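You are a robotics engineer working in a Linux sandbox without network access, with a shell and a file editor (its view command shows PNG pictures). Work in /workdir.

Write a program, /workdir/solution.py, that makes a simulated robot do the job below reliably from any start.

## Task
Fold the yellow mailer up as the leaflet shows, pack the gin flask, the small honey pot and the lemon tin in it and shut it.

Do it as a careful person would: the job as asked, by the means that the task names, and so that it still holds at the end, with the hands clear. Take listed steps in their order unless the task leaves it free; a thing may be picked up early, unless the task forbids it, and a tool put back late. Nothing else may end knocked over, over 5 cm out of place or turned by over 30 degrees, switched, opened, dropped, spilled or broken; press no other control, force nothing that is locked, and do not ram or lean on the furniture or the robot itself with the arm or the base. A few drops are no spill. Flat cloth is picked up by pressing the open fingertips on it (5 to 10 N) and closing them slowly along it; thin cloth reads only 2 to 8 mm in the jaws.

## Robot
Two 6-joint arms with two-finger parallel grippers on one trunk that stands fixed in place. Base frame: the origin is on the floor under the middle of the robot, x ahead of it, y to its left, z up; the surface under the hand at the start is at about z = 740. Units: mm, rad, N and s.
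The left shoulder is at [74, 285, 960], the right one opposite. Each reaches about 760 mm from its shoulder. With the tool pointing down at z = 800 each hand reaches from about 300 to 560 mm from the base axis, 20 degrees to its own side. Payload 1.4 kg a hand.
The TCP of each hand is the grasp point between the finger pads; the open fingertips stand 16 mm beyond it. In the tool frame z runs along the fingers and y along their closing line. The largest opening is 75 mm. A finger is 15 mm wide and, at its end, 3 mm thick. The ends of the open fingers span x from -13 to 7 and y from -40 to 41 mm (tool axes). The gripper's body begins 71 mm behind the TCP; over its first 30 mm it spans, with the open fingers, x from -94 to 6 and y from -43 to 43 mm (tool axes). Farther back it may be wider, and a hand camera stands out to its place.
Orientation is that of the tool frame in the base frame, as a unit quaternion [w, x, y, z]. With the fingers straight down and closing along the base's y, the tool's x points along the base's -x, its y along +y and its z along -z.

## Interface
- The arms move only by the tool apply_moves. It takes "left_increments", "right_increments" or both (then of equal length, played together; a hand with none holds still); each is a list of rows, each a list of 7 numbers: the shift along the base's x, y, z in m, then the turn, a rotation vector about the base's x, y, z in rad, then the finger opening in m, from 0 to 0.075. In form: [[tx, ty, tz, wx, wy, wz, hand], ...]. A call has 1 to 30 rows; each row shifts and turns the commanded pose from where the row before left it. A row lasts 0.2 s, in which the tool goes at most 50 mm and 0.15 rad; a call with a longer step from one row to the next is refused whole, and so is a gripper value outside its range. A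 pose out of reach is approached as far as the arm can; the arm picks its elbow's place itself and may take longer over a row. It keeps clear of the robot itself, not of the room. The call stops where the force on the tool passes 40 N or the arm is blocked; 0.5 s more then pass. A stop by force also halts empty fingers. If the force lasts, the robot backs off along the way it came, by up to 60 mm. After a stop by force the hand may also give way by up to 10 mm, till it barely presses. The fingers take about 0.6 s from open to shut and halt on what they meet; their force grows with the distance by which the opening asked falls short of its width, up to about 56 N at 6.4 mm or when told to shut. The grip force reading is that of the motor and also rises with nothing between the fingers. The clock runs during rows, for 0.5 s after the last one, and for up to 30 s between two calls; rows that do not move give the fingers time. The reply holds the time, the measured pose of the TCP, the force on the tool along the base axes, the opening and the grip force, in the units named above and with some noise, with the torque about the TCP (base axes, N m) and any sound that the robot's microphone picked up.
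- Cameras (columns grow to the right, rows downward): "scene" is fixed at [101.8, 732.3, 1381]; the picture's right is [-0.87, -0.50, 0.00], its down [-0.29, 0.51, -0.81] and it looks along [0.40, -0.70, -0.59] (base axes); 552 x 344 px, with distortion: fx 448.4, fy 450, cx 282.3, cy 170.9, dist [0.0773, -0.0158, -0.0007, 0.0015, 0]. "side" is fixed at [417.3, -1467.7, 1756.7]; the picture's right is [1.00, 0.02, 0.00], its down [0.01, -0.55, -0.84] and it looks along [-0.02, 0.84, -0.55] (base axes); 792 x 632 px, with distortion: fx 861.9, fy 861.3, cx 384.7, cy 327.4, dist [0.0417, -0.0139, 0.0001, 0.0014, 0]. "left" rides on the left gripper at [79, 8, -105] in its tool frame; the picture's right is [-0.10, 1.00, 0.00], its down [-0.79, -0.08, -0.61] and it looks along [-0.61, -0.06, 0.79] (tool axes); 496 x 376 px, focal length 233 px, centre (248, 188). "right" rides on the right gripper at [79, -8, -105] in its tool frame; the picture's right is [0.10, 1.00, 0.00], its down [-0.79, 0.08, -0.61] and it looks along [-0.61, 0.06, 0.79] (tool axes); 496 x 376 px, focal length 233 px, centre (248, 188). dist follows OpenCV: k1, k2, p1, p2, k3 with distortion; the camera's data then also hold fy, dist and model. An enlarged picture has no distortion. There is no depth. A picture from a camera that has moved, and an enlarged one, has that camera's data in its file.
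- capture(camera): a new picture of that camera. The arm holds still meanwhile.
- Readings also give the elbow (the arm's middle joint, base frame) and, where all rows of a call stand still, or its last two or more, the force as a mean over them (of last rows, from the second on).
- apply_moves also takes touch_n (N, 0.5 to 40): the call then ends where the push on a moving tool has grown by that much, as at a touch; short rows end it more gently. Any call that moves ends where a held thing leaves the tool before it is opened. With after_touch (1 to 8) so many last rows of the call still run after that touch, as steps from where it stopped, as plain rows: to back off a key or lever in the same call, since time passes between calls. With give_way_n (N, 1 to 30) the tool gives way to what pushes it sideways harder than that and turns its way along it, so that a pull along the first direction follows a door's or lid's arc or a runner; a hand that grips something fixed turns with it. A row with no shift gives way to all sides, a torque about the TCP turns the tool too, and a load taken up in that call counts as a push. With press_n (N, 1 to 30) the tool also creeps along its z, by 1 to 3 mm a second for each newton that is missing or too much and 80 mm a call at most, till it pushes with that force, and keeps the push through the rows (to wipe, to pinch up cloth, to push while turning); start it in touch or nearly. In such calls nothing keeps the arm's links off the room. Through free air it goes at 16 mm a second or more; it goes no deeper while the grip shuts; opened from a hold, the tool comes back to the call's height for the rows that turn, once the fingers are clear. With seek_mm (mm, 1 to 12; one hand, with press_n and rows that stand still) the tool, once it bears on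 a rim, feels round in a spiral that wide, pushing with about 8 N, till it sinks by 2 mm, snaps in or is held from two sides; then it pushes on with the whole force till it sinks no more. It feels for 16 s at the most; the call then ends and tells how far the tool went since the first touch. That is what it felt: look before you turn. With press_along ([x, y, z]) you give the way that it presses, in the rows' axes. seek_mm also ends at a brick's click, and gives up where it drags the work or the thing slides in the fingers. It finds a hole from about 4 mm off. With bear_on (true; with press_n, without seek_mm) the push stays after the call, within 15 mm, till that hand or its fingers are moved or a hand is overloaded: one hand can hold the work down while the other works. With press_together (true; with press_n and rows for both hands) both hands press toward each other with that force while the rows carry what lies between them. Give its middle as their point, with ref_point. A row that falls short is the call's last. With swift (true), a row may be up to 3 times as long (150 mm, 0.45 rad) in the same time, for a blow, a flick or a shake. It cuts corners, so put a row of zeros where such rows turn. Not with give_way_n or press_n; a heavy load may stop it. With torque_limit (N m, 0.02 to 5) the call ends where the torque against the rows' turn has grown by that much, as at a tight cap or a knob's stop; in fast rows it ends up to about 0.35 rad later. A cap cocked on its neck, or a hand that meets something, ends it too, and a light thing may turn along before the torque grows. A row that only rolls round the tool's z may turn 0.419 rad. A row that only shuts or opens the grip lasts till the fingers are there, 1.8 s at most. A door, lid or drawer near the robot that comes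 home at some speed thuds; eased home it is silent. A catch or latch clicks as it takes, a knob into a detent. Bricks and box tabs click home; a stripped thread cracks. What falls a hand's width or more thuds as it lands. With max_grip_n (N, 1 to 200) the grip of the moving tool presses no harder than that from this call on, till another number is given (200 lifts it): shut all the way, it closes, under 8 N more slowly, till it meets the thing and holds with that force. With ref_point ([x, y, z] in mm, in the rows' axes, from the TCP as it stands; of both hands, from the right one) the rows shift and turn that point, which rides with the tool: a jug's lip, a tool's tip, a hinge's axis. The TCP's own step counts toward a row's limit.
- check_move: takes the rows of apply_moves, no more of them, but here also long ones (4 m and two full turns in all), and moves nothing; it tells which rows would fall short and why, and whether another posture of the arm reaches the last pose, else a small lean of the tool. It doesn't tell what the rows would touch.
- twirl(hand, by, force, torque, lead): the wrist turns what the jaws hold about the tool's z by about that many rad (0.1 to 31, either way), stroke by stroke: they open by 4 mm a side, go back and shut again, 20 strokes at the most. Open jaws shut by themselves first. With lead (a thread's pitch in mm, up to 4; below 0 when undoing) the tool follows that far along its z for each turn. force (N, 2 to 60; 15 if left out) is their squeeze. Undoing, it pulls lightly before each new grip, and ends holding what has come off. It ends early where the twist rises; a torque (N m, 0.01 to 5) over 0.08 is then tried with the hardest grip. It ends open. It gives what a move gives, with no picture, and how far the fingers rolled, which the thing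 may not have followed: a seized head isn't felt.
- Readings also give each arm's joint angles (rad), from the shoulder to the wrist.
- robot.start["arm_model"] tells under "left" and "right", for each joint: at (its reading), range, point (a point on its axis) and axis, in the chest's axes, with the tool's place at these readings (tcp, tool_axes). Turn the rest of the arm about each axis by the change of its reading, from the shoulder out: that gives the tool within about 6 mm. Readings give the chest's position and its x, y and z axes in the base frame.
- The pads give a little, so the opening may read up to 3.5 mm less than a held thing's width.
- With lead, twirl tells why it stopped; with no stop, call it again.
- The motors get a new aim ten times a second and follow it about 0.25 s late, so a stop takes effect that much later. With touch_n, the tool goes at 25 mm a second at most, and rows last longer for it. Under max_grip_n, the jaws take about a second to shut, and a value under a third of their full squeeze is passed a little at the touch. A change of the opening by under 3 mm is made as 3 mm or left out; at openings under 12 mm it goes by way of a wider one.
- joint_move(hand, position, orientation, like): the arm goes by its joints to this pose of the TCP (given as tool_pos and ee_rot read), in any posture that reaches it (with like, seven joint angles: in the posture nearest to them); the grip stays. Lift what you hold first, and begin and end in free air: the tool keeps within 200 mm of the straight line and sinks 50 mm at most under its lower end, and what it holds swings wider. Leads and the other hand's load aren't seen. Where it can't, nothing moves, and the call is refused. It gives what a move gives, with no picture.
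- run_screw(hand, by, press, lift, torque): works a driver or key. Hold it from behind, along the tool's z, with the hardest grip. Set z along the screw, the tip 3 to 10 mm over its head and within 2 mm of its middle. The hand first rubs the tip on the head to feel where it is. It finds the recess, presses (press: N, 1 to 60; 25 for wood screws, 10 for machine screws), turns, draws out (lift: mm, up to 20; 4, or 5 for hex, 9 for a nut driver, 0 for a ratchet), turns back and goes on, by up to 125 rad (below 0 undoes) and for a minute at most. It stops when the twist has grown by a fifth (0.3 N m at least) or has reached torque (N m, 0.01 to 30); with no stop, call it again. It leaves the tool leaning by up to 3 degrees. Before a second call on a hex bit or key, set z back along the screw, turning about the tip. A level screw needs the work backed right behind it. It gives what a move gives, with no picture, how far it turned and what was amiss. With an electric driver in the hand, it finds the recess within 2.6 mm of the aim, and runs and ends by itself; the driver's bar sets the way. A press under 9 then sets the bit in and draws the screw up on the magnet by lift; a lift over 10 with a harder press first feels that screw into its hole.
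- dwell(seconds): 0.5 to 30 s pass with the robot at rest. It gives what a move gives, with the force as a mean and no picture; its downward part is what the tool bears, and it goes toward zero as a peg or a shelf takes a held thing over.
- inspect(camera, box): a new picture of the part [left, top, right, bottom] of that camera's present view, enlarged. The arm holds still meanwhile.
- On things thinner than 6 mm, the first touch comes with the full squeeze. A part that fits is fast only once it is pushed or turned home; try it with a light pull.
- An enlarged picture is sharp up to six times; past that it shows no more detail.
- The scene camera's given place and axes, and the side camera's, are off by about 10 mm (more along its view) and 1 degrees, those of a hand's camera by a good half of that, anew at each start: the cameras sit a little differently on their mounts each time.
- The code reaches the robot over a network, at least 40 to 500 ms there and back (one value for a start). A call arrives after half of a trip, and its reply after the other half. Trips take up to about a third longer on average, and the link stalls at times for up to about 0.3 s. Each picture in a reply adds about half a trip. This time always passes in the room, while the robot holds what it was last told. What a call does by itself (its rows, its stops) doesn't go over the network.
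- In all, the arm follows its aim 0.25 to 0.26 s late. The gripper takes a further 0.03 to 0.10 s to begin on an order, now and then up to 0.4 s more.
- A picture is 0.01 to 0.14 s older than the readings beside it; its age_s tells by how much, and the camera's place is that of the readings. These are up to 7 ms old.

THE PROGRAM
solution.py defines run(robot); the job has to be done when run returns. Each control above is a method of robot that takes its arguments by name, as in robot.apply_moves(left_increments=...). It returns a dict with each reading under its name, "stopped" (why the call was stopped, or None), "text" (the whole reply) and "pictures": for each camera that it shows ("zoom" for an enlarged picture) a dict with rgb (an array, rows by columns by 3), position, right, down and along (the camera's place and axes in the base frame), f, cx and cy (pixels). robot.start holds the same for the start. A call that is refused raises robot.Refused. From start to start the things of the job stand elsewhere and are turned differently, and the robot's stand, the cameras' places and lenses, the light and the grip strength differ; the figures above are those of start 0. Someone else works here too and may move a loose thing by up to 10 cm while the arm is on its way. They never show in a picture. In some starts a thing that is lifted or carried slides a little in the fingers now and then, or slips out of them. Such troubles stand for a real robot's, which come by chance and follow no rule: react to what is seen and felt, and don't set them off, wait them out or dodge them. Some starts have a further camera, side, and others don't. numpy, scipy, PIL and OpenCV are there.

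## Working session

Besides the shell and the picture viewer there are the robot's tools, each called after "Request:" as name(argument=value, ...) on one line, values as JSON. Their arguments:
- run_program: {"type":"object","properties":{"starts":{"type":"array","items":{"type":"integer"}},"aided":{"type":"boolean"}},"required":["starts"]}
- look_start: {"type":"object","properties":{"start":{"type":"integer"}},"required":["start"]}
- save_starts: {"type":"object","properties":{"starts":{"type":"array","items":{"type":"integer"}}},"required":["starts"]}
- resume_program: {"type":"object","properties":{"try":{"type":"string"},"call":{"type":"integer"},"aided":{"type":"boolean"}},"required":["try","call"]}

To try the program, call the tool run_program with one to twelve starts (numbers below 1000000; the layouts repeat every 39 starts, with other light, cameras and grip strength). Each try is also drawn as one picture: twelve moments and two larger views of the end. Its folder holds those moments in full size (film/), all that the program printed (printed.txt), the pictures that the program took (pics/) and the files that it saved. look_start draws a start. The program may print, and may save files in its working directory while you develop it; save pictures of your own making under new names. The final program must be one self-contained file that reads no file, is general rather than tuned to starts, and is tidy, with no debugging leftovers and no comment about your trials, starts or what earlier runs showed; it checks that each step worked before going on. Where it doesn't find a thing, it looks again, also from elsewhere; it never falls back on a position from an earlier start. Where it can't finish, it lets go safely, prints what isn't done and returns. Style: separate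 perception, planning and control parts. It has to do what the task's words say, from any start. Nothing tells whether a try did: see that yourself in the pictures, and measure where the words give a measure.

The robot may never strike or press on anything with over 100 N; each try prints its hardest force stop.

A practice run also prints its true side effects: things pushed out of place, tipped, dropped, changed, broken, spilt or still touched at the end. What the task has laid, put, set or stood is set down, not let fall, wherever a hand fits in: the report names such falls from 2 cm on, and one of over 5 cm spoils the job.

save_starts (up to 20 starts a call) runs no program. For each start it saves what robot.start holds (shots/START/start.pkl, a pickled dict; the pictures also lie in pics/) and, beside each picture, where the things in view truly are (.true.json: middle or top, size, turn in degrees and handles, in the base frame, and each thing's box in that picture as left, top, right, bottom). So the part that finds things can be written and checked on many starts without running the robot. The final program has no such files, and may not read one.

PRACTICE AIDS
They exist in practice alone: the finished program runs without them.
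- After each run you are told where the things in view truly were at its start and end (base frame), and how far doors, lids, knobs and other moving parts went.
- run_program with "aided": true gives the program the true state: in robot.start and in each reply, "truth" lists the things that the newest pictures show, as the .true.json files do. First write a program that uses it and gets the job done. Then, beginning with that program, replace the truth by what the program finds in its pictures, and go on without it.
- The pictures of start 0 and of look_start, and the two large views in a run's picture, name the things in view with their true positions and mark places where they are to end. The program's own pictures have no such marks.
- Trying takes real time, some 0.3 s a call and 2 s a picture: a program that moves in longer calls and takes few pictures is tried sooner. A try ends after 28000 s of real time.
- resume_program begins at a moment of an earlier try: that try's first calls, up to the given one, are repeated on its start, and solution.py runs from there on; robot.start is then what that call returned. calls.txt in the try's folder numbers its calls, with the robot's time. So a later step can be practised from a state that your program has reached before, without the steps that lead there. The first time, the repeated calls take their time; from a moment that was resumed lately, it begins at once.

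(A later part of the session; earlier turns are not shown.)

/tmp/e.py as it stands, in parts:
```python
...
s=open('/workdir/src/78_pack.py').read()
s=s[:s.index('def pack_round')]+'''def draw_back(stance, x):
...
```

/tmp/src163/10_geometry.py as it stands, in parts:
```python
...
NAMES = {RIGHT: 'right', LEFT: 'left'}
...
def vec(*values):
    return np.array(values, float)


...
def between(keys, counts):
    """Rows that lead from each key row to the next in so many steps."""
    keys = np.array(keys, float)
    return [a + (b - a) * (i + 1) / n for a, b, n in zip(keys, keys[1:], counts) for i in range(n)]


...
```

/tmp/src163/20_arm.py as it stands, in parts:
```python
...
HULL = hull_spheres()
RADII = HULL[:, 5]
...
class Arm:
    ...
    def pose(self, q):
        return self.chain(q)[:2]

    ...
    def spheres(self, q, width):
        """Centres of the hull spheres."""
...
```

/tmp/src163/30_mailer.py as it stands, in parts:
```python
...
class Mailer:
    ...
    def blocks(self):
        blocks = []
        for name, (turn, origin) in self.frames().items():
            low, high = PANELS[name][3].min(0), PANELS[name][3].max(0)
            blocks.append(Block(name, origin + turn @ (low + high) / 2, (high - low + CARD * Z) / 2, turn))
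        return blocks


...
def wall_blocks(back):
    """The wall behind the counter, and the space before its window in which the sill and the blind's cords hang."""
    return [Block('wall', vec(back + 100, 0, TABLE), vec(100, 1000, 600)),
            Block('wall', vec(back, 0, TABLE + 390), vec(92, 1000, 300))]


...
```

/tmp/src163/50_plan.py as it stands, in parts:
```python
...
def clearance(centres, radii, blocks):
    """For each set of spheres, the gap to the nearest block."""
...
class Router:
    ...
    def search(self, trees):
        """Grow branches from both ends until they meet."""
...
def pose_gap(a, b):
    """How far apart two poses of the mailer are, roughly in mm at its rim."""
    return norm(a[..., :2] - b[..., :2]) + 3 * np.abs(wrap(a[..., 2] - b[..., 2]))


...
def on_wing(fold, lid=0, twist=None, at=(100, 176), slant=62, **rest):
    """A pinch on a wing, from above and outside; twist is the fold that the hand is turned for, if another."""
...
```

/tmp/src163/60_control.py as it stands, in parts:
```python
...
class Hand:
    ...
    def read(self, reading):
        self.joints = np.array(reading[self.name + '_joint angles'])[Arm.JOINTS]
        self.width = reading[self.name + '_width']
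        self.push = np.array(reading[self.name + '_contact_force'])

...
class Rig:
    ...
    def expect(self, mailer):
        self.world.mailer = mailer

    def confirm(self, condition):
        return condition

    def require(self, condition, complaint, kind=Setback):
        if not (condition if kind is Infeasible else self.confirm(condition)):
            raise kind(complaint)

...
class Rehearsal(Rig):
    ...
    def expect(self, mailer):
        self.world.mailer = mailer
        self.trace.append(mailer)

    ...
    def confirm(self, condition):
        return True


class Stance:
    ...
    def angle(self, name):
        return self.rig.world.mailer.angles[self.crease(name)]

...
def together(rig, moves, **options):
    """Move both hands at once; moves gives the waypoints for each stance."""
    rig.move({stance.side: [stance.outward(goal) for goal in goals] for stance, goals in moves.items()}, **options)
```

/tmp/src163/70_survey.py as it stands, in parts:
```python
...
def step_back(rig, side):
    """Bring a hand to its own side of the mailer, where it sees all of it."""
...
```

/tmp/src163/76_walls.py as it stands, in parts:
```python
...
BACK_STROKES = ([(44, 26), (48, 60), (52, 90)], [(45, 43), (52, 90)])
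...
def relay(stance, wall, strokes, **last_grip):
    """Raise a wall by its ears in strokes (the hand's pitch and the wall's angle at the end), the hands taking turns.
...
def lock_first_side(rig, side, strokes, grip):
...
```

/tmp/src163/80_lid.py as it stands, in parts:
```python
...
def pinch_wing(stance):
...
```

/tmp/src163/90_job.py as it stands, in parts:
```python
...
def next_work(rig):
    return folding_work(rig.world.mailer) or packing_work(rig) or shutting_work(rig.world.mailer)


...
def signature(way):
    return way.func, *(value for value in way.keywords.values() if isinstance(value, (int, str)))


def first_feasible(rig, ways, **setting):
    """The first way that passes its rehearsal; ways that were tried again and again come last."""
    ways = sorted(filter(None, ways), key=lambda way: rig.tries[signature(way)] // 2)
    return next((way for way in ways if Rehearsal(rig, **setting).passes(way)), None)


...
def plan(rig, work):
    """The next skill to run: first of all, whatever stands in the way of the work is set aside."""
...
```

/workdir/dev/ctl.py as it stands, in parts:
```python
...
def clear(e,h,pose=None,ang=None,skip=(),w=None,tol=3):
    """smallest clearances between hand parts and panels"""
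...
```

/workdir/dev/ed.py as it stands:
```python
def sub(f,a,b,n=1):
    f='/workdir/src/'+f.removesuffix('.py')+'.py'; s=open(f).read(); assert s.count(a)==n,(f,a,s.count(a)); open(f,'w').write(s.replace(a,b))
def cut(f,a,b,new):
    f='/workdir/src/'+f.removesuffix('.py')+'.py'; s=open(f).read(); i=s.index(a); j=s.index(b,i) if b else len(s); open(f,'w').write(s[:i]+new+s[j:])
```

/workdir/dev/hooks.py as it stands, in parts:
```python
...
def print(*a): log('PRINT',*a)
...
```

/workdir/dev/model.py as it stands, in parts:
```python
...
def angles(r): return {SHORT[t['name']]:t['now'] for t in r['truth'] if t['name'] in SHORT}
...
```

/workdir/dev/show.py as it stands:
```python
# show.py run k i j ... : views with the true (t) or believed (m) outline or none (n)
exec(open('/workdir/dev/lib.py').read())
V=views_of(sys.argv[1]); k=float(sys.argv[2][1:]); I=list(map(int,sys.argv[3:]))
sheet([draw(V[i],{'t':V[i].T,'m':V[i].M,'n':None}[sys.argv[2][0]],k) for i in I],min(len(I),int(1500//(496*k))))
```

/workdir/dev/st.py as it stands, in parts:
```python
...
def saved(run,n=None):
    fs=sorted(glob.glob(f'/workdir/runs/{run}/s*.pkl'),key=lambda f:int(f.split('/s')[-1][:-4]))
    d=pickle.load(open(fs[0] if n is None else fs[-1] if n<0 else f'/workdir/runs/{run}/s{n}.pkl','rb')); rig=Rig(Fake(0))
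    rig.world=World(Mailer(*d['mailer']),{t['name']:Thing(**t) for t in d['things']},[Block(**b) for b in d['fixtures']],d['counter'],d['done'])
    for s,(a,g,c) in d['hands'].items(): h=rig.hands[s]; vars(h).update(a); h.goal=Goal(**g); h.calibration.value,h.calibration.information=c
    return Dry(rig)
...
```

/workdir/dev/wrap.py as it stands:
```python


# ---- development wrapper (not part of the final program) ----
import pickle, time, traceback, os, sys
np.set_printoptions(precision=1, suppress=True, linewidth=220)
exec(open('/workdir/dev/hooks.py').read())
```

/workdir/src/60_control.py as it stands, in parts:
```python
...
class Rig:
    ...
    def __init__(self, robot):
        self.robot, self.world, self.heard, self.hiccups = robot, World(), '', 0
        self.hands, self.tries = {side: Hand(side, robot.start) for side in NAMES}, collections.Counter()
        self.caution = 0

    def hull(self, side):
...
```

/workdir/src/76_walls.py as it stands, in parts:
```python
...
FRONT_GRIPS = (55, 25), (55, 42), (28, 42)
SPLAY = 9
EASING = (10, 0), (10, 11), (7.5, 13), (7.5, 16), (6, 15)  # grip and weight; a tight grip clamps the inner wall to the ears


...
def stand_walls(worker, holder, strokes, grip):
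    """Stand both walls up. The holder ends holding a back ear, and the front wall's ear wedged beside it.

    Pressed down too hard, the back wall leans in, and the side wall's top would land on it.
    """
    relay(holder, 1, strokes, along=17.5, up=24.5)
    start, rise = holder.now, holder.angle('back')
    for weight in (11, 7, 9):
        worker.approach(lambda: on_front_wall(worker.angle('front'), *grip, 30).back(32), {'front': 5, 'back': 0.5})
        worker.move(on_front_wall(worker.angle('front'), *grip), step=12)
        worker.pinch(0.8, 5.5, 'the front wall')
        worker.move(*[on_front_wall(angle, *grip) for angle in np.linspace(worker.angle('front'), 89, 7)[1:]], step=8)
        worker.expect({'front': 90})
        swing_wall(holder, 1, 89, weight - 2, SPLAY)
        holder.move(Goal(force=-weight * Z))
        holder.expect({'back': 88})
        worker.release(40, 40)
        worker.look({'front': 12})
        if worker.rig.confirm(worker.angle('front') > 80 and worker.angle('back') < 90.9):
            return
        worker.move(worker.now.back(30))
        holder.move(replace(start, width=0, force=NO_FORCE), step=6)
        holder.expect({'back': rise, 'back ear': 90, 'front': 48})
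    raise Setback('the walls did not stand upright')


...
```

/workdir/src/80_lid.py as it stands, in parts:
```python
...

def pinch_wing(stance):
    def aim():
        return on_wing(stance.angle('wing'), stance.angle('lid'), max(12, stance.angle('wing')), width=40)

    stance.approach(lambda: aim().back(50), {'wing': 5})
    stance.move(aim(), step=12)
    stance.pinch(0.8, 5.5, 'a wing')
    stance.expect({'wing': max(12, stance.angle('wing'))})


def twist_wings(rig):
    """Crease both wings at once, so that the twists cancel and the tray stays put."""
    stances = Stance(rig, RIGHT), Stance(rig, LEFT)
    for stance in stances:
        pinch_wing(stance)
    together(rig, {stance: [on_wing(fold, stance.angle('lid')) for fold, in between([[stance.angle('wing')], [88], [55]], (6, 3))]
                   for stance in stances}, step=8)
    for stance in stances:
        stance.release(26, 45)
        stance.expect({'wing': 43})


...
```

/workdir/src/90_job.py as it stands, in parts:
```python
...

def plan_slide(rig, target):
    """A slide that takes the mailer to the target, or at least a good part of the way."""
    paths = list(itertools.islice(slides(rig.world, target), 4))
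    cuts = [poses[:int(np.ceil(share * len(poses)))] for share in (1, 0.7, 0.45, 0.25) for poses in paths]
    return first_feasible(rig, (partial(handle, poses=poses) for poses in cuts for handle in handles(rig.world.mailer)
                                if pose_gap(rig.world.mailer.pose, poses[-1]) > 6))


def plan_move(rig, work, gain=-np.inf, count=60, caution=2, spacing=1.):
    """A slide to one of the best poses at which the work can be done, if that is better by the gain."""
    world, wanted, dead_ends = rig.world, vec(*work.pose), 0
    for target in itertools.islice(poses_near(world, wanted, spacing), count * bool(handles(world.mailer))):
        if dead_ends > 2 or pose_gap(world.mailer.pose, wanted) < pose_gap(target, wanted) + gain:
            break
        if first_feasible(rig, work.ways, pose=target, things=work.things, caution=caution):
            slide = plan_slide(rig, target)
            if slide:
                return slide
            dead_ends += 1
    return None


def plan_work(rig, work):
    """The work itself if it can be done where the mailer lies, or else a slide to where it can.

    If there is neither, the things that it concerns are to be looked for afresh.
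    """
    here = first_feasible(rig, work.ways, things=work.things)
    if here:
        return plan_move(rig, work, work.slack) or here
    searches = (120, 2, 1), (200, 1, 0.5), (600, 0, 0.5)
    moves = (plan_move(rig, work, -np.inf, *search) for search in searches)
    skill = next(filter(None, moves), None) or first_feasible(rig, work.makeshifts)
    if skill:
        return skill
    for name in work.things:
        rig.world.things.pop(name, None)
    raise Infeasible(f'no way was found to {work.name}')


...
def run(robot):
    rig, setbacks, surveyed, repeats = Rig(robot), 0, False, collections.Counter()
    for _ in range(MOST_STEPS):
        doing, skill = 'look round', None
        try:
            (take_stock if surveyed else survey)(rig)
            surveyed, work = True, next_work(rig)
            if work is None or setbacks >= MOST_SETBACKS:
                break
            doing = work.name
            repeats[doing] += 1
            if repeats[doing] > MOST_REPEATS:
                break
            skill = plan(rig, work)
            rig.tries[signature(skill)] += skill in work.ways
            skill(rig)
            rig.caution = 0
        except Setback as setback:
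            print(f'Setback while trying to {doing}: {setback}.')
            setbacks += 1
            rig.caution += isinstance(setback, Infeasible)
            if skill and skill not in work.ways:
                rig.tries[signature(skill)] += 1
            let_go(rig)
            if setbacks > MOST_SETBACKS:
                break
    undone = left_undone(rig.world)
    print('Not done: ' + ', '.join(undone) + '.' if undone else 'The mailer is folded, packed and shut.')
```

```bash
cd /workdir; sed -n 1,112p src/20_arm.py | grep -v '^$' | sed -n 4,48p | cut -c1-170; grep -n "def blocks" -A14 src/30_mailer.py; grep -E "^ +3(2[0-9]|3[0-2]) " runs/165_start230/log.txt | cut -c1-150; sed -n 322,332p runs/165_start230/calls.txt | tr '\n' ';'; cat dev/st.py | head -30 | cut -c1-200
```

```text
TIP = 16.0
OPEN = 75.0
TRUNK = Block('trunk', vec(0, 0, 638), vec(150, 420, 200))
def hull_spheres():
    """Spheres round a hand and forearm: link, finger, x, y, z, radius, and pairs in y."""
    single = [(0, 0, -44, 0, -116, 30), (0, 0, -44, 0, -151, 31), (0, 0, -44, 0, -186, 32),
              (0, 0, 87, 0, -132, 18), (0, 0, 45, 0, -132, 8), (0, 0, 10, 0, -132, 8),
              (0, 0, -85, 0, -111, 14), (1, 0, 70, 0, -76, 34), (1, 0, 35, 0, -72, 30),
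              (1, 0, 65, 0, -45, 32), (1, 0, -4, 0, -3, 47), (2, 0, -45, 0, 20, 45),
              (2, 0, -100, 0, 35, 42), (2, 0, -160, 0, 40, 42)]
    paired = [(0, 1, 0, 1, -5, 5), (0, 1, -3, 2, -15, 7), (0, 1, -8, 3, -26, 11), (0, 1, -12, 5, -51, 15),
              (0, 1, -45, 8, -61, 13), (0, 1, -85, 6, -71, 12), (0, 1, -5, 10, -74, 12),
              (0, 0, -5, 28, -88, 15), (0, 0, -84, 30, -88, 15), (0, 0, -44, 28, -88, 15),
              (1, 0, 9, 8, 0, 42)]
    paired = np.array(paired, float)
    return np.vstack([single, paired, paired * [1, -1, 1, -1, 1, 1]])
HULL = hull_spheres()
RADII = HULL[:, 5]
FINGER = HULL[:, 1] != 0
GUARD = np.array([(x, s * y, z, 20.) for s in (1, -1) for x, y, z in
                  ((-1, 37, -13), (-1, 47, -50), (0, 54, -75), (-79, 55, -75), (-60, 43, -53))])
GUARDED = Block('guarded', vec(0, 0, 653), vec(156, 420, 200))
class Arm:
    """Closed-form kinematics of one arm. Poses are those of the point between the fingertips."""
    JOINTS = [0, 1, 3, 4, 5, 6]
    LOW = vec(-2.583, -1.536, 0.035, -1.536, 0.035, -2.059)
    HIGH = vec(3.019, 2.059, 3.054, 1.536, 3.107, 2.059)
    UPPER, FORE, BEND, WRIST = 264.0, np.hypot(60, 245), np.arctan2(60, 245), 74.0
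    HAND = vec(44, 0, 166.35 + TIP)
    def __init__(self, side):
        self.side = side
        self.name = NAMES[side]
        self.foot = vec(60, -300 * side, 960)
        self.flange = about(X, -90 * side)
        mount = axes(vec(-0.6092, 0.0596 * side, 0.7907), vec(0.0973 * side, 0.9953, 0))
        self.camera = vec(79.3, -7.8 * side, -104 - TIP), mount
        self.guard = np.vstack([GUARD, (85, -8 * side, -139, 25)])
    def chain(self, q):
        """Fingertip place and axes, and a point on and the direction of each joint's axis."""
        q = np.asarray(q, float)
        plane = spin(Z, self.side * q[..., 0])
        out, across = plane[..., 0], plane[..., 1]
        def link(length, angle):
            return length * (out * np.sin(angle)[..., None] + Z * np.cos(angle)[..., None])
        shoulder = self.foot + 20 * out
135:    def blocks(self):
136-        blocks = []
137-        for name, (turn, origin) in self.frames().items():
138-            low, high = PANELS[name][3].min(0), PANELS[name][3].max(0)
139-            blocks.append(Block(name, origin + turn @ (low + high) / 2, (high - low + CARD * Z) / 2, turn))
140-        return blocks
141-
142-
143-SIZES = {'flask': vec(108, 54, 23), 'pot': vec(41, 41, 33), 'tin': vec(52, 52, 19)}
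144-
145-
146-@dataclass
147-class Thing:
148-    """One of the things to pack, by the middle of its foot; the flask's cap points along its yaw."""
149-    name: str
  322 v3 look relay l q0.48/54 d[ 7.  -9.5  2.9] tip[0. 0. 0.] err[ 5.7 -9.   3.5] tR=22/16
  324 v4 look pinch_ear r q0.84/86 d[-3.4  5.6 -2.7] tip[ 1.3 -1.3  0.2] err[ 1.9 -3.6  0.8] tR=21/16
  331 v5 look stand_wall l q0.82/140 d[ 0.9  1.6 -0.7] tip[-1.  -0.4  0. ] err[ 2.8 -2.   0. ] lid=-1/-14 tR=21/16 iR=0/5
322 815.2 s capture;323 819.3 s apply_moves;324 819.6 s capture;325 820.8 s apply_moves;326 822.3 s apply_moves;327 824.1 s apply_moves;328 825.4 s apply_moves;329 826.6 s apply_moves;330 833.0 s apply_moves;331 833.2 s capture;332 834.4 s apply_moves;exec(open('/workdir/dev/sim.py').read().split("if __name__")[0])
def saved(run,n=None):
    fs=sorted(glob.glob(f'/workdir/runs/{run}/s*.pkl'),key=lambda f:int(f.split('/s')[-1][:-4]))
    d=pickle.load(open(fs[0] if n is None else fs[-1] if n<0 else f'/workdir/runs/{run}/s{n}.pkl','rb')); rig=Rig(Fake(0))
    rig.world=World(Mailer(*d['mailer']),{t['name']:Thing(**t) for t in d['things']},[Block(**b) for b in d['fixtures']],d['counter'],d['done'])
    for s,(a,g,c) in d['hands'].items(): h=rig.hands[s]; vars(h).update(a); h.goal=Goal(**g); h.calibration.value,h.calibration.information=c
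    return Dry(rig)
def why(r,sk,pose=None,things=(),caution=0):
    try: sk(Rehearsal(r,pose,things,caution)); return 'ok'
    except Infeasible as e: return str(e)[-24:]+' '+'<'.join(f.name[:10] for f in traceback.extract_tb(e.__traceback__)[1:4])
def finish(r,name,verbose=False):
    out=[]; t0=time.time()
    for i in range(60):
        try:
            for s in NAMES: step_back(r,s)
            w=next_work(r)
            if not w: break
            sk=plan(r,w); out.append(describe(sk)); sk(r)
        except Setback as e: out.append('FAIL '+w.name+': '+str(e)+' '+'<'.join(f.name[:10] for f in traceback.extract_tb(e.__traceback__)[1:4])); break
    print(name,'cpu %.0f'%(time.time()-t0),'n',len(out),'sl',sum('slide' in o for o in out),'pk',sum('park' in o for o in out),r.world.mailer.pose.round(),out[-1] if out and ('FAIL' in out[-1] or 's=1
    if verbose: print('\n'.join('   '+o for o in out))
if __name__=='__main__' and len(sys.argv)>2:
    for run in sys.argv[2:]:
        run,*n=run.split(':'); finish(saved(run,*map(int,n)),run,sys.argv[1]=='v')
```

```bash
cd /workdir; cat > /tmp/t1.py <<'E'
import sys; sys.argv=['x']
exec(open('/workdir/dev/st.py').read())
r=saved('164_start230',303)
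_p=type(r).play
def play(s,plans,goals,hold,free,options):
    st=[f.name for f in traceback.extract_stack()]
    if 'travel' in st and 'stand_walls' in st:
        for k,(path,w,_) in plans.items():
            c=s.hands[k].spheres(path,w); bl=[b for b in s.world.mailer.blocks() if b.name.startswith(('lid','wing','tuck'))]
            g=np.array([[[clearance(c[i,j:j+1],RADII[j:j+1],[b]) for b in bl] for j in range(len(RADII))] for i in range(len(path))])
            i,j,b=np.unravel_index(g.argmin(),g.shape)
            print(st[-6:-2],k,len(path),'min %.0f at %d'%(g.min(),i),HULL[j],bl[b].name,'back',round(s.world.mailer.angles['back']))
            if k==-1 and 'relay' not in st:
                for i in range(0,len(path)):
                    j,b=np.unravel_index(g[i].argmin(),g[i].shape); print('   ',i,s.hands[k].arm.pose(path[i])[0].round(),np.round(path[i],2).tolist(),'%.0f'%g[i].min(),HULL[j],bl[b].name)
    return _p(s,plans,goals,hold,free,options)
type(r).play=play
lock_first_side(r,-1,BACK_STROKES[0],(55,25))
E
OMP_NUM_THREADS=1 python3 /tmp/t1.py 2>&1 | cut -c1-190 | head -50; grep -n "class Dry" -A12 dev/sim.py | cut -c1-160
```

```text
['approach', 'stand_off', 'travel', 'travel'] 1 32 min 75 at 31 [ 0.  1.  0.  1. -5.  5.] lid back -1
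['approach', 'stand_off', 'travel', 'travel'] -1 37 min 65 at 36 [ 0. -1.  0. -1. -5.  5.] lid back 26
['approach', 'stand_off', 'travel', 'travel'] 1 16 min 46 at 15 [  0.   1. -85.   6. -71.  12.] lid back 60
['approach', 'stand_off', 'travel', 'travel'] -1 28 min 78 at 0 [ 0.  1.  0.  1. -5.  5.] wingL back 60
    0 [413. -34. 810.] [0.93, 0.61, 1.85, 0.09, 2.2, 0.67] 78 [ 0.  1.  0.  1. -5.  5.] wingL
    1 [405. -35. 813.] [0.95, 0.59, 1.86, 0.09, 2.19, 0.64] 86 [ 0.  1.  0.  1. -5.  5.] wingL
    2 [398. -36. 816.] [0.96, 0.57, 1.88, 0.09, 2.19, 0.6] 93 [ 0.  1.  0.  1. -5.  5.] wingL
    3 [391. -36. 819.] [0.98, 0.55, 1.9, 0.09, 2.19, 0.56] 100 [ 0.  1.  0.  1. -5.  5.] wingL
    4 [384. -37. 822.] [0.99, 0.53, 1.92, 0.09, 2.19, 0.52] 107 [ 0.  1.  0.  1. -5.  5.] wingL
    5 [377. -37. 825.] [1.01, 0.51, 1.93, 0.09, 2.19, 0.48] 114 [ 0.  1.  0.  1. -5.  5.] wingL
    6 [370. -37. 828.] [1.02, 0.49, 1.95, 0.09, 2.18, 0.44] 121 [ 0.  1.  0.  1. -5.  5.] wingL
    7 [363. -37. 831.] [1.04, 0.48, 1.97, 0.09, 2.18, 0.4] 128 [ 0.  1.  0.  1. -5.  5.] wingL
    8 [359. -38. 830.] [1.05, 0.47, 1.99, 0.07, 2.17, 0.34] 130 [ 0.  1.  0.  1. -5.  5.] wingL
    9 [356. -39. 828.] [1.06, 0.47, 2.0, 0.04, 2.16, 0.27] 133 [ 0.  1.  0.  1. -5.  5.] wingL
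    10 [352. -39. 827.] [1.07, 0.46, 2.02, 0.02, 2.16, 0.21] 136 [ 0.  1.  0.  1. -5.  5.] wingL
    11 [348. -40. 826.] [1.08, 0.46, 2.04, -0.0, 2.15, 0.14] 139 [ 0.  1.  0.  1. -5.  5.] wingL
    12 [345. -41. 826.] [1.09, 0.45, 2.06, -0.02, 2.14, 0.08] 141 [ 0.  1.  0.  1. -5.  5.] wingL
    13 [341. -41. 825.] [1.1, 0.45, 2.07, -0.04, 2.13, 0.01] 144 [ 0.  1.  0.  1. -5.  5.] lid
    14 [338. -42. 824.] [1.11, 0.45, 2.09, -0.07, 2.12, -0.05] 146 [ 0.  1.  0.  1. -5.  5.] lid
    15 [334. -43. 824.] [1.12, 0.44, 2.11, -0.09, 2.11, -0.12] 149 [ 0.  1.  0.  1. -5.  5.] lid
    16 [331. -44. 824.] [1.13, 0.44, 2.13, -0.11, 2.1, -0.18] 152 [ 0.  1.  0.  1. -5.  5.] lid
    17 [328. -45. 823.] [1.14, 0.43, 2.15, -0.13, 2.1, -0.25] 154 [ 0.  1.  0.  1. -5.  5.] lid
    18 [325. -46. 823.] [1.15, 0.43, 2.16, -0.16, 2.09, -0.31] 157 [ 0.  1.  0.  1. -5.  5.] lid
    19 [322. -47. 823.] [1.16, 0.43, 2.18, -0.18, 2.08, -0.38] 160 [ 0.  1.  0.  1. -5.  5.] lid
    20 [318. -48. 823.] [1.17, 0.42, 2.2, -0.2, 2.07, -0.44] 163 [ 0.  1.  0.  1. -5.  5.] lid
    21 [317. -49. 819.] [1.18, 0.43, 2.21, -0.23, 2.06, -0.48] 164 [ 0.  1.  0.  1. -5.  5.] lid
    22 [315. -50. 814.] [1.19, 0.45, 2.23, -0.27, 2.06, -0.52] 165 [ 0.  1.  0.  1. -5.  5.] lid
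    23 [313. -51. 809.] [1.19, 0.46, 2.24, -0.3, 2.05, -0.56] 166 [ 0.  1.  0.  1. -5.  5.] lid
    24 [311. -52. 805.] [1.2, 0.47, 2.26, -0.33, 2.05, -0.6] 167 [ 0.  1.  0.  1. -5.  5.] lid
    25 [308. -53. 800.] [1.21, 0.49, 2.27, -0.37, 2.04, -0.64] 169 [ 0.  1.  0.  1. -5.  5.] lid
    26 [306. -53. 796.] [1.21, 0.5, 2.29, -0.4, 2.04, -0.68] 171 [ 0.  1.  0.  1. -5.  5.] lid
    27 [304. -54. 792.] [1.22, 0.51, 2.3, -0.43, 2.03, -0.73] 173 [ 0.  1.  0.  1. -5.  5.] lid
4:class Dry(Rehearsal):
5-    def __init__(s,rig): s.world,s.hands,s.heard,s.trace=rig.world,rig.hands,'',[]; s.rows=0; s.tries=rig.tries; s.caution=0
6-    route=Rig.route
7-    def travel(s,*a): Rig.travel(s,*a)
8-    def play(s,plans,*a): Rehearsal.play(s,plans,*a); s.rows+=len(list(plans.values())[0][0])+a[1]+3
9-def describe(k): return k.func.__name__+' '+' '.join(f'{a[0]}={np.round(b[-1]) if a=="poses" else np.round([b.x,b.y]) if a=="target" else b}' for a,b in k.key
10-def layout(k):
11-    W=pickle.load(open('/workdir/dev/worlds.pkl','rb'))[k]; T=truths(k); m=T['yellow mailer']
12-    w=World(Mailer(*m['centre'][:2],m['yaw']),{n:Thing(n,*T[t]['centre'][:2],T[t]['yaw']+90) for n,t in TN.items()},counter=W[0])
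13-    w.fixtures=wall_blocks(w.counter[1])+[leaflet_block(*W[1])]; return w
14-def dry(k,verbose=True):
15-    r=Rig(Fake(k)); r.world=layout(k); r=Dry(r); out=[]; t0=time.time()
16-    for s in NAMES: r.hands[s].goal=resting(s); r.hands[s].q=ARMS[s].solve(resting(s).place,resting(s).turn)[0]
```

```bash
cd /workdir; ls runs/165_start230/pics | grep png | head -14 | tr '\n' ' '; grep -E "^ +(\* )?3[01][0-9] " runs/165_start230/log.txt | grep look | cut -c1-150; python3 dev/show.py 165_start230 n1 1 2 3 4 2>&1 | tail -2
```

```text
349_left.png 352_right.png 357_right.png 361_left.png 369_left.png 371_right.png 378_left.png 388_left.png 391_left.png 404_left.png 428_right.png 429_left.png   306 v0 look pinch_ear r q0.97/122 d[0.2 1.2 0.2] tip[-0.  -0.3 -0.7] err[-0.1 -2.  -0. ] tR=21/16 iR=0/5
  311 v1 look relay r q0.93/103 d[ 1.2 -2.2 -0. ] tip[0. 0. 0.] err[ 1.1 -4.2  0.5] tR=22/16 iR=0/5
  314 v2 look pinch_ear l q0.88/116 d[ 0.5  3.8 -0.9] tip[-0.1 -0.9 -0.7] err[ 1.6 -0.5 -0.5] tR=22/16 iR=0/5
```

View /workdir/v/a.png

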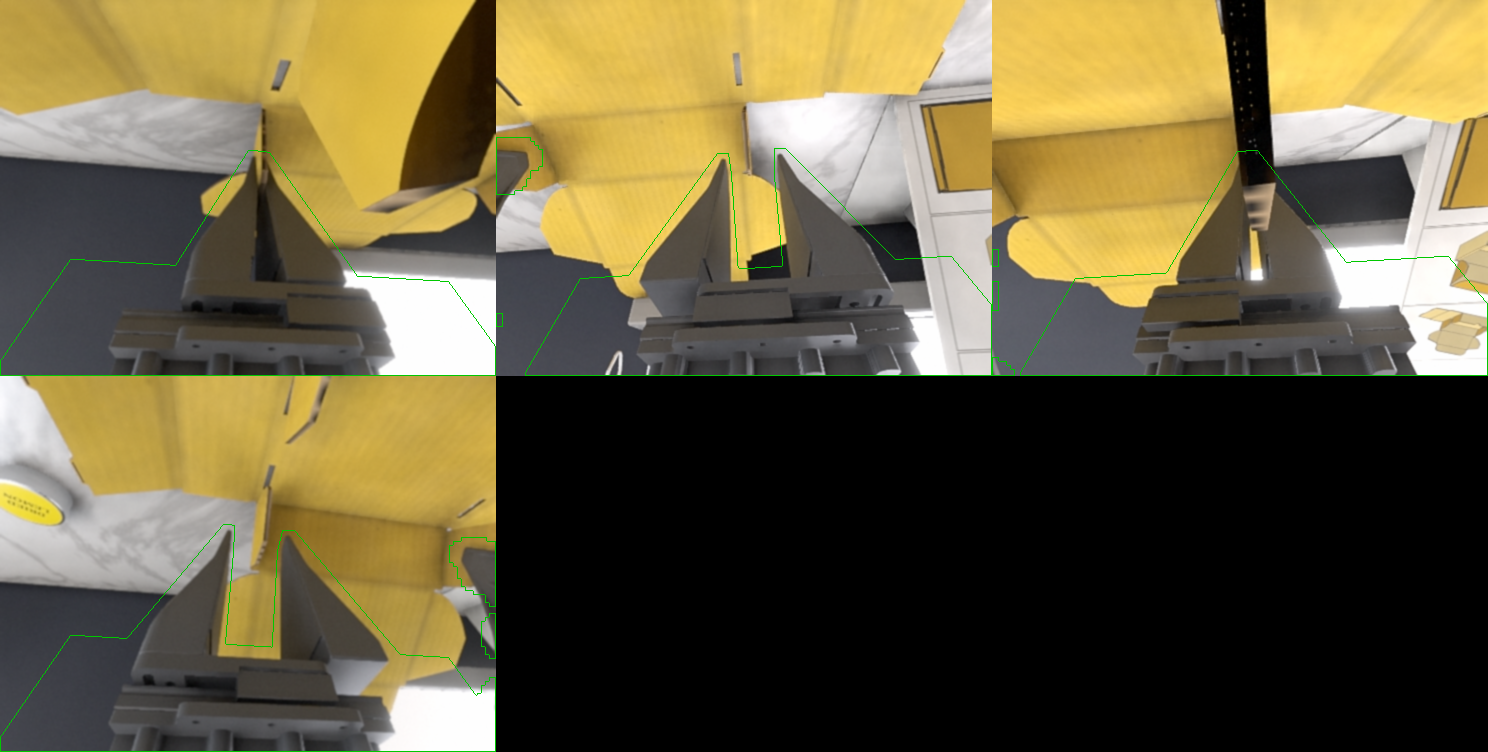

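```bash
cd /workdir; grep -n "def wall_blocks" -A8 src/*.py | cut -c1-190; grep -n "def poses_near" -A26 src/50_plan.py; grep -n "def fits\|def lies_free\|def free_pose" -A14 src/50_plan.py; ls runs/165_start230/film; python3 - <<'E'
from PIL import Image
import glob
fs=sorted(glob.glob('/workdir/runs/165_start230/film/*.png')); print([f[-12:] for f in fs], Image.open(fs[0]).size)
E
```

```text
src/30_mailer.py:167:def wall_blocks(back):
src/30_mailer.py-168-    """The wall behind the counter, and the space before its window in which the sill and the blind's cords hang."""
src/30_mailer.py-169-    return [Block('wall', vec(back + 100, 0, TABLE), vec(100, 1000, 600)),
src/30_mailer.py-170-            Block('wall', vec(back, 0, TABLE + 390), vec(92, 1000, 300))]
src/30_mailer.py-171-
src/30_mailer.py-172-
src/30_mailer.py-173-def leaflet_block(x, y, yaw, width=420):
src/30_mailer.py-174-    """The leaning leaflet and its prop, by the corner on the counter at the robot's right."""
src/30_mailer.py-175-    turn = about(Z, yaw) @ about(Y, 36)
179:def poses_near(world, wanted, spacing):
180-    """The poses at which the mailer has room, those nearest to the wanted one first."""
181-    spans = (-60, 101, 20), (-200, 121, 25), (-40, 41, 10)
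182-    offsets = np.array(list(itertools.product(*(np.arange(low, high, step * spacing) for low, high, step in spans))), float)
183-    poses = wanted + offsets
184-    poses = poses[np.argsort(pose_gap(poses, wanted) + 0.5 * np.abs(offsets[:, 0]))]
185-    for chunk in np.array_split(poses, len(poses) // 64):
186-        yield from chunk[pose_room(world, chunk) > 14 * spacing]
187-
188-
189-def slides(world, target):
190-    """Ways to slide the mailer to a pose without meeting a fixture, as arrays of poses; the shortest first."""
191-    start = world.mailer.pose
192-    least = min(6, pose_room(world, start[None])[0] - 1)
193-    middle = pose_line(start, target)
194-    middle = middle[len(middle) // 2]
195-    stops = [middle + offset for offset in itertools.product(range(-120, 81, 40), range(-160, 161, 40), (-30, 0, 30))]
196-    stops += [np.r_[start[:2], target[2]], np.r_[target[:2], start[2]]]
197-    stops.sort(key=lambda stop: pose_gap(start, stop) + pose_gap(stop, target))
198-    for legs in [[target]] + [[stop, target] for stop in stops]:
199-        poses = np.vstack([pose_line(a, b) for a, b in zip([start] + legs, legs)])
200-        if pose_room(world, poses).min() >= least:
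201-            yield poses
202-
203-
204-def grasp_of(thing, yaw, pitch):
205-    """The hand round a thing; for the flask, yaw counts from the way its cap points."""
00_0s.png
01_36s.png
02_80s.png
03_117s.png
04_158s.png
05_203s.png
06_292s.png
07_371s.png
08_465s.png
09_575s.png
10_802s.png
11_931s.png
['lm/00_0s.png', 'm/01_36s.png', 'm/02_80s.png', '/03_117s.png', '/04_158s.png', '/05_203s.png', '/06_292s.png', '/07_371s.png', '/08_465s.png', '/09_575s.png', '/10_802s.png', '/11_931s.png'] (640, 400)
```

```bash
cd /workdir; python3 - <<'E'
import glob,re
rows=[]
for f in glob.glob('runs/1[3-6][0-9]_start*/log.txt'):
    L=open(f).read().split('\n'); m=re.search(r'SURVEY \[[^]]*\] \[ *([-\d.]+) +([-\d.]+)',L[0])
    if not m: continue
    back=float(m.group(2)); pose=None; on=False
    for l in L:
        if 'STOCK' in l:
            p=[float(v) for v in re.search(r'\[([^]]*)\]',l).group(1).split()]
            if on:
                k=re.search(r'lid=(-?\d+)',l.split('|')[1]); rows.append((round(back-pose[0]),back,pose,int(k.group(1)) if k else 0,f[5:17],int(f.split('start')[1].split('/')[0])%39)); break
            pose=p
        if 'DO lock_first' in l: on=True
rows.sort()
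for r in rows[:22]: print(r)
print([r for r in rows[22:] if r[3]<-3])
E
grep -n "def pose_room" -A18 src/50_plan.py; grep -n "def rim" -A8 src/30_mailer.py; grep -n "'tuck'" src/30_mailer.py | head -3 | cut -c1-200
```

```text
(287, 695.0, [408.0, -101.0, -90.0], -11, '136_start74/', 35)
(288, 695.0, [407.0, -123.0, -90.0], -13, '164_start230', 35)
(288, 695.0, [407.0, -111.0, -80.0], -8, '145_start181', 25)
(288, 695.0, [407.0, -90.0, -90.0], -12, '138_start152', 35)
(289, 695.0, [406.0, -73.0, -90.0], -11, '145_start191', 35)
(291, 698.0, [407.0, -114.0, -80.0], 0, '138_start142', 25)
(292, 683.0, [391.0, -27.0, 269.0], 0, '131_start72/', 33)
(295, 683.0, [388.0, 1.0, 260.0], 0, '162_start228', 33)
(296, 686.0, [390.0, -49.0, 260.0], 0, '145_start189', 33)
(296, 686.0, [390.0, -0.0, -100.0], 0, '145_start171', 15)
(297, 692.0, [395.0, -66.0, -90.0], 0, '164_start269', 35)
(302, 692.0, [390.0, -25.0, -100.0], 0, '145_start162', 6)
(303, 689.0, [386.0, -2.0, -90.0], 0, '160_start210', 15)
(303, 692.0, [389.0, -21.0, -91.0], 0, '154_start201', 6)
(304, 698.0, [394.0, -126.0, -80.0], 0, '136_start103', 25)
(305, 695.0, [390.0, -129.0, -79.0], 0, '162_start220', 25)
(320, 730.0, [410.0, -31.0, 270.0], 0, '146_start192', 36)
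(321, 728.0, [407.0, -100.0, -90.0], 0, '162_start218', 23)
(321, 731.0, [410.0, 0.0, -101.0], 0, '138_start154', 37)
(322, 731.0, [409.0, -100.0, -90.0], 0, '138_start140', 23)
(322, 731.0, [409.0, -1.0, -100.0], 0, '145_start193', 37)
(322, 734.0, [412.0, -126.0, -90.0], 0, '162_start219', 24)
[]
171:def pose_room(world, poses):
172-    """The room that the mailer, folded as it is, has at each pose: to the fixtures and on the counter."""
173-    corners = np.vstack([np.vstack([o, (o + np.roll(o, 1, 0)) / 2]) for o in world.mailer.at(0, 0, 0).outlines()])
174-    rim = placed(corners - (TABLE + CARD / 2) * Z, poses)
175-    support = placed(PANELS['base'][3], poses)[..., 0].min(1) - world.counter[0] + 25
176-    return np.minimum(clearance(rim, 0, world.fixtures + [TRUNK]), support)
177-
178-
179-def poses_near(world, wanted, spacing):
180-    """The poses at which the mailer has room, those nearest to the wanted one first."""
181-    spans = (-60, 101, 20), (-200, 121, 25), (-40, 41, 10)
182-    offsets = np.array(list(itertools.product(*(np.arange(low, high, step * spacing) for low, high, step in spans))), float)
183-    poses = wanted + offsets
184-    poses = poses[np.argsort(pose_gap(poses, wanted) + 0.5 * np.abs(offsets[:, 0]))]
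185-    for chunk in np.array_split(poses, len(poses) // 64):
186-        yield from chunk[pose_room(world, chunk) > 14 * spacing]
187-
188-
189-def slides(world, target):
131:    def rim(self):
132-        """Points round all panels, for keeping the card clear of other things."""
133-        return np.vstack([np.vstack([o, (o + np.roll(o, 1, 0)) / 2]) for o in self.outlines()] + [self.grid()])
134-
135-    def blocks(self):
136-        blocks = []
137-        for name, (turn, origin) in self.frames().items():
138-            low, high = PANELS[name][3].min(0), PANELS[name][3].max(0)
139-            blocks.append(Block(name, origin + turn @ (low + high) / 2, (high - low + CARD * Z) / 2, turn))
32:        'tuck': ('lid', (0, 216.7), (1, 0), whole(tuck))}
```

View /workdir/runs/165_start230/film/10_802s.png

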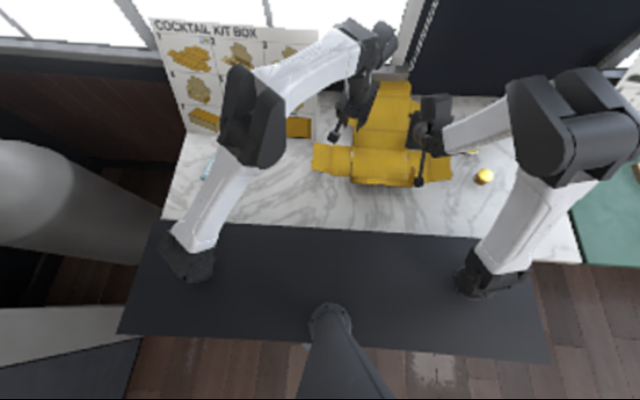

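```bash
cd /workdir
cat > /tmp/e3.py <<'E'
exec(open('/workdir/dev/ed.py').read())
sub('76_walls',"SPLAY = 9\n","SPLAY = 9\nLID_SWEEP = 294  # with the mailer this far from the room's wall, the rising lid passes the window sill\n")
sub('76_walls','''    relay(holder, 1, strokes, along=17.5, up=24.5)
''','''    rig = worker.rig
    headroom = rig.world.counter[1] - rig.world.mailer.x - LID_SWEEP
    rig.require(headroom > rig.GAP + rig.SPARE / 2 or holder.angle('back') > 12, 'the lid would catch under the sill', Infeasible)
    relay(holder, 1, strokes, along=17.5, up=24.5)
''')
sub('76_walls',"if worker.rig.confirm(worker.angle('front') > 80 and","if rig.confirm(worker.angle('front') > 80 and")
sub('80_lid','''def twist_wings(rig):
''','''def right_lid(rig, stances):
    """Swing a lid that leans back forward by its wings, so far that it springs back upright."""
    swing = between([[stances[0].angle('lid')], [22], [2]], (6, 3))
    together(rig, {stance: [on_wing(stance.angle('wing'), lid) for lid, in swing] for stance in stances}, step=8)
    stances[0].expect({'lid': 0})


def twist_wings(rig):
''')
sub('80_lid','''        pinch_wing(stance)
    together(''','''        pinch_wing(stance)
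    if stances[0].angle('lid') < -5:
        with contextlib.suppress(Infeasible):
            right_lid(rig, stances)
    together(''')
sub('60_control',"        self.caution = 0\n","        self.caution, self.dead_ends = 0, []\n")
sub('90_job','''def plan_slide(rig, target):
''','''def hopeless(rig, pose):
    """Whether the work in hand has again and again proved out of reach with the mailer about there."""
    return sum(pose_gap(pose, failed) < 25 for failed in rig.dead_ends) > 2


def plan_slide(rig, target):
''')
sub('90_job',"""    world, wanted, dead_ends = rig.world, vec(*work.pose), 0
""","""    world, wanted, cut_off = rig.world, vec(*work.pose), 0
""")
sub('90_job',"if dead_ends > 2 or","if cut_off > 2 or")
sub('90_job',"            dead_ends += 1\n","            cut_off += 1\n")
sub('90_job',"        if first_feasible(rig, work.ways, pose=target,","        if not hopeless(rig, target) and first_feasible(rig, work.ways, pose=target,")
sub('90_job',"""    if here:
        return plan_move""","""    if here and not hopeless(rig, rig.world.mailer.pose):
        return plan_move""")
sub('90_job',"next(filter(None, moves), None) or first_feasible","next(filter(None, moves), None) or here or first_feasible")
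sub('90_job',"""            rig.caution = 0
""","""            rig.caution = 0
            if skill in work.ways:
                rig.dead_ends.clear()
""")
sub('90_job',"""                rig.tries[signature(skill)] += 1
            let_go""","""                rig.tries[signature(skill)] += 1
            elif skill and isinstance(setback, Infeasible):
                rig.dead_ends.append(rig.world.mailer.pose)
            let_go""")
E
python3 /tmp/e3.py; sed -i 's/s.tries=rig.tries; s.caution=0/s.tries=rig.tries; s.caution=0; s.dead_ends=[]/' dev/sim.py; grep -n "def between" -A6 src/10_geometry.py; grep -n "def pose_gap" -A5 src/*.py; ./build.sh
cat > /tmp/t2.py <<'E'
import sys; A=sys.argv[1:]; sys.argv=['x']
exec(open('/workdir/dev/st.py').read())
for run in A:
    L=open(f'/workdir/runs/{run}/log.txt').read().split('\n')
    n=[int(l.split()[0]) for l in L if 'DO crease_front_wall' in l][0]
    for d in (0,-4):
        r=saved(run,n); c=list(r.world.counter); c[1]+=d; r.world.counter=tuple(c); r.world.fixtures[:2]=wall_blocks(c[1]); out=[]; t0=time.time()
        try:
            for i in range(9):
                for s in NAMES: step_back(r,s)
                w=next_work(r)
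                if w.name=='lock the second side': break
                sk=plan(r,w); out.append(sk.func.__name__[:8]); p=r.world.mailer.pose.round(); sk(r)
        except Setback as e: out.append('FAIL '+str(e))
        print(run,c[1],p,out,'%.0fs'%(time.time()-t0),flush=True)
E
(OMP_NUM_THREADS=1 timeout 550 python3 /tmp/t2.py 164_start230 162_start228 162_start220 > /tmp/o1 2>&1 &  OMP_NUM_THREADS=1 timeout 550 python3 /tmp/t2.py 164_start269 160_start210 154_start201 > /tmp/o2 2>&1; wait); cat /tmp/o1 /tmp/o2 | cut -c1-200
```

```text
96:def between(keys, counts):
97-    """Rows that lead from each key row to the next in so many steps."""
98-    keys = np.array(keys, float)
99-    return [a + (b - a) * (i + 1) / n for a, b, n in zip(keys, keys[1:], counts) for i in range(n)]
100-
101-
102-@dataclass
src/50_plan.py:155:def pose_gap(a, b):
src/50_plan.py-156-    """How far apart two poses of the mailer are, roughly in mm at its rim."""
src/50_plan.py-157-    return norm(a[..., :2] - b[..., :2]) + 3 * np.abs(wrap(a[..., 2] - b[..., 2]))
src/50_plan.py-158-
src/50_plan.py-159-
src/50_plan.py-160-def pose_line(a, b):
164_start230 695.0 [ 390. -125. -100.] ['crease_f', 'slide_by', 'lock_fir'] 103s
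164_start230 691.0 [ 390. -125. -100.] ['crease_f', 'slide_by', 'lock_fir'] 90s
162_start228 683.0 [380. -12. 260.] ['crease_f', 'slide_by', 'lock_fir'] 37s
162_start228 679.0 [380. -12. 260.] ['crease_f', 'slide_by', 'lock_fir'] 34s
162_start220 695.0 [ 389. -127.  -80.] ['crease_f', 'lock_fir'] 2s
162_start220 691.0 [ 389. -127.  -80.] ['crease_f', 'lock_fir'] 3s
164_start269 692.0 [ 390. -100. -100.] ['crease_f', 'slide_by', 'lock_fir'] 73s
164_start269 688.0 [ 390. -100. -100.] ['crease_f', 'slide_by', 'lock_fir'] 68s
160_start210 689.0 [386.  -1. -90.] ['crease_f', 'lock_fir'] 1s
160_start210 685.0 [386.  -1. -90.] ['crease_f', 'lock_fir'] 1s
154_start201 692.0 [388. -21. -90.] ['crease_f', 'park', 'lock_fir'] 3s
154_start201 688.0 [388. -21. -90.] ['crease_f', 'park', 'lock_fir'] 2s
```

```bash
cd /workdir && ls && cat build.sh && cat dev/opt.py && wc -l src/*.py && diff -r /tmp/src163 src | head -150
```

```text
build.sh
cl.sh
dev
fallback_137.py
fallback_163.py
last.sh
pics
pr.sh
runs
shots
solution.py
src
src_121
start0
sum.sh
tl.sh
tr.sh
v
#!/bin/bash
cd /workdir; cat src/*.py > solution.py
[ "$1" = final ] || cat dev/wrap.py >> solution.py
python3 -c "import ast;ast.parse(open('solution.py').read())"
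dict(cheat=0,setbacks=1,freeze=1,looks=1,resume=['164'],trace=(),until='lock the second side',extra=1,watch=('lid','tuck','back'))
   116 src/10_geometry.py
   112 src/20_arm.py
   178 src/30_mailer.py
   381 src/40_vision.py
    68 src/42_track.py
   164 src/45_find.py
   399 src/50_plan.py
   470 src/60_control.py
   105 src/70_survey.py
    53 src/72_things.py
    98 src/74_flat.py
   247 src/76_walls.py
    76 src/78_pack.py
   189 src/80_lid.py
   255 src/90_job.py
  2911 total
diff -r /tmp/src163/60_control.py src/60_control.py
86c86
<         self.caution = 0
---
>         self.caution, self.dead_ends = 0, []
diff -r /tmp/src163/76_walls.py src/76_walls.py
9a10
> LID_SWEEP = 294  # with the mailer this far from the room's wall, the rising lid passes the window sill
55a57,59
>     rig = worker.rig
>     headroom = rig.world.counter[1] - rig.world.mailer.x - LID_SWEEP
>     rig.require(headroom > rig.GAP + rig.SPARE / 2 or holder.angle('back') > 12, 'the lid would catch under the sill', Infeasible)
69c73
<         if worker.rig.confirm(worker.angle('front') > 80 and worker.angle('back') < 90.9):
---
>         if rig.confirm(worker.angle('front') > 80 and worker.angle('back') < 90.9):
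diff -r /tmp/src163/80_lid.py src/80_lid.py
16a17,23
> def right_lid(rig, stances):
>     """Swing a lid that leans back forward by its wings, so far that it springs back upright."""
>     swing = between([[stances[0].angle('lid')], [22], [2]], (6, 3))
>     together(rig, {stance: [on_wing(stance.angle('wing'), lid) for lid, in swing] for stance in stances}, step=8)
>     stances[0].expect({'lid': 0})
> 
> 
21a29,31
>     if stances[0].angle('lid') < -5:
>         with contextlib.suppress(Infeasible):
>             right_lid(rig, stances)
diff -r /tmp/src163/90_job.py src/90_job.py
119a120,124
> def hopeless(rig, pose):
>     """Whether the work in hand has again and again proved out of reach with the mailer about there."""
>     return sum(pose_gap(pose, failed) < 25 for failed in rig.dead_ends) > 2
> 
> 
130c135
<     world, wanted, dead_ends = rig.world, vec(*work.pose), 0
---
>     world, wanted, cut_off = rig.world, vec(*work.pose), 0
132c137
<         if dead_ends > 2 or pose_gap(world.mailer.pose, wanted) < pose_gap(target, wanted) + gain:
---
>         if cut_off > 2 or pose_gap(world.mailer.pose, wanted) < pose_gap(target, wanted) + gain:
134c139
<         if first_feasible(rig, work.ways, pose=target, things=work.things, caution=caution):
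---
>         if not hopeless(rig, target) and first_feasible(rig, work.ways, pose=target, things=work.things, caution=caution):
138c143
<             dead_ends += 1
---
>             cut_off += 1
148c153
<     if here:
---
>     if here and not hopeless(rig, rig.world.mailer.pose):
152c157
<     skill = next(filter(None, moves), None) or first_feasible(rig, work.makeshifts)
---
>     skill = next(filter(None, moves), None) or here or first_feasible(rig, work.makeshifts)
235a241,242
>             if skill in work.ways:
>                 rig.dead_ends.clear()
241a249,250
>             elif skill and isinstance(setback, Infeasible):
>                 rig.dead_ends.append(rig.world.mailer.pose)
```

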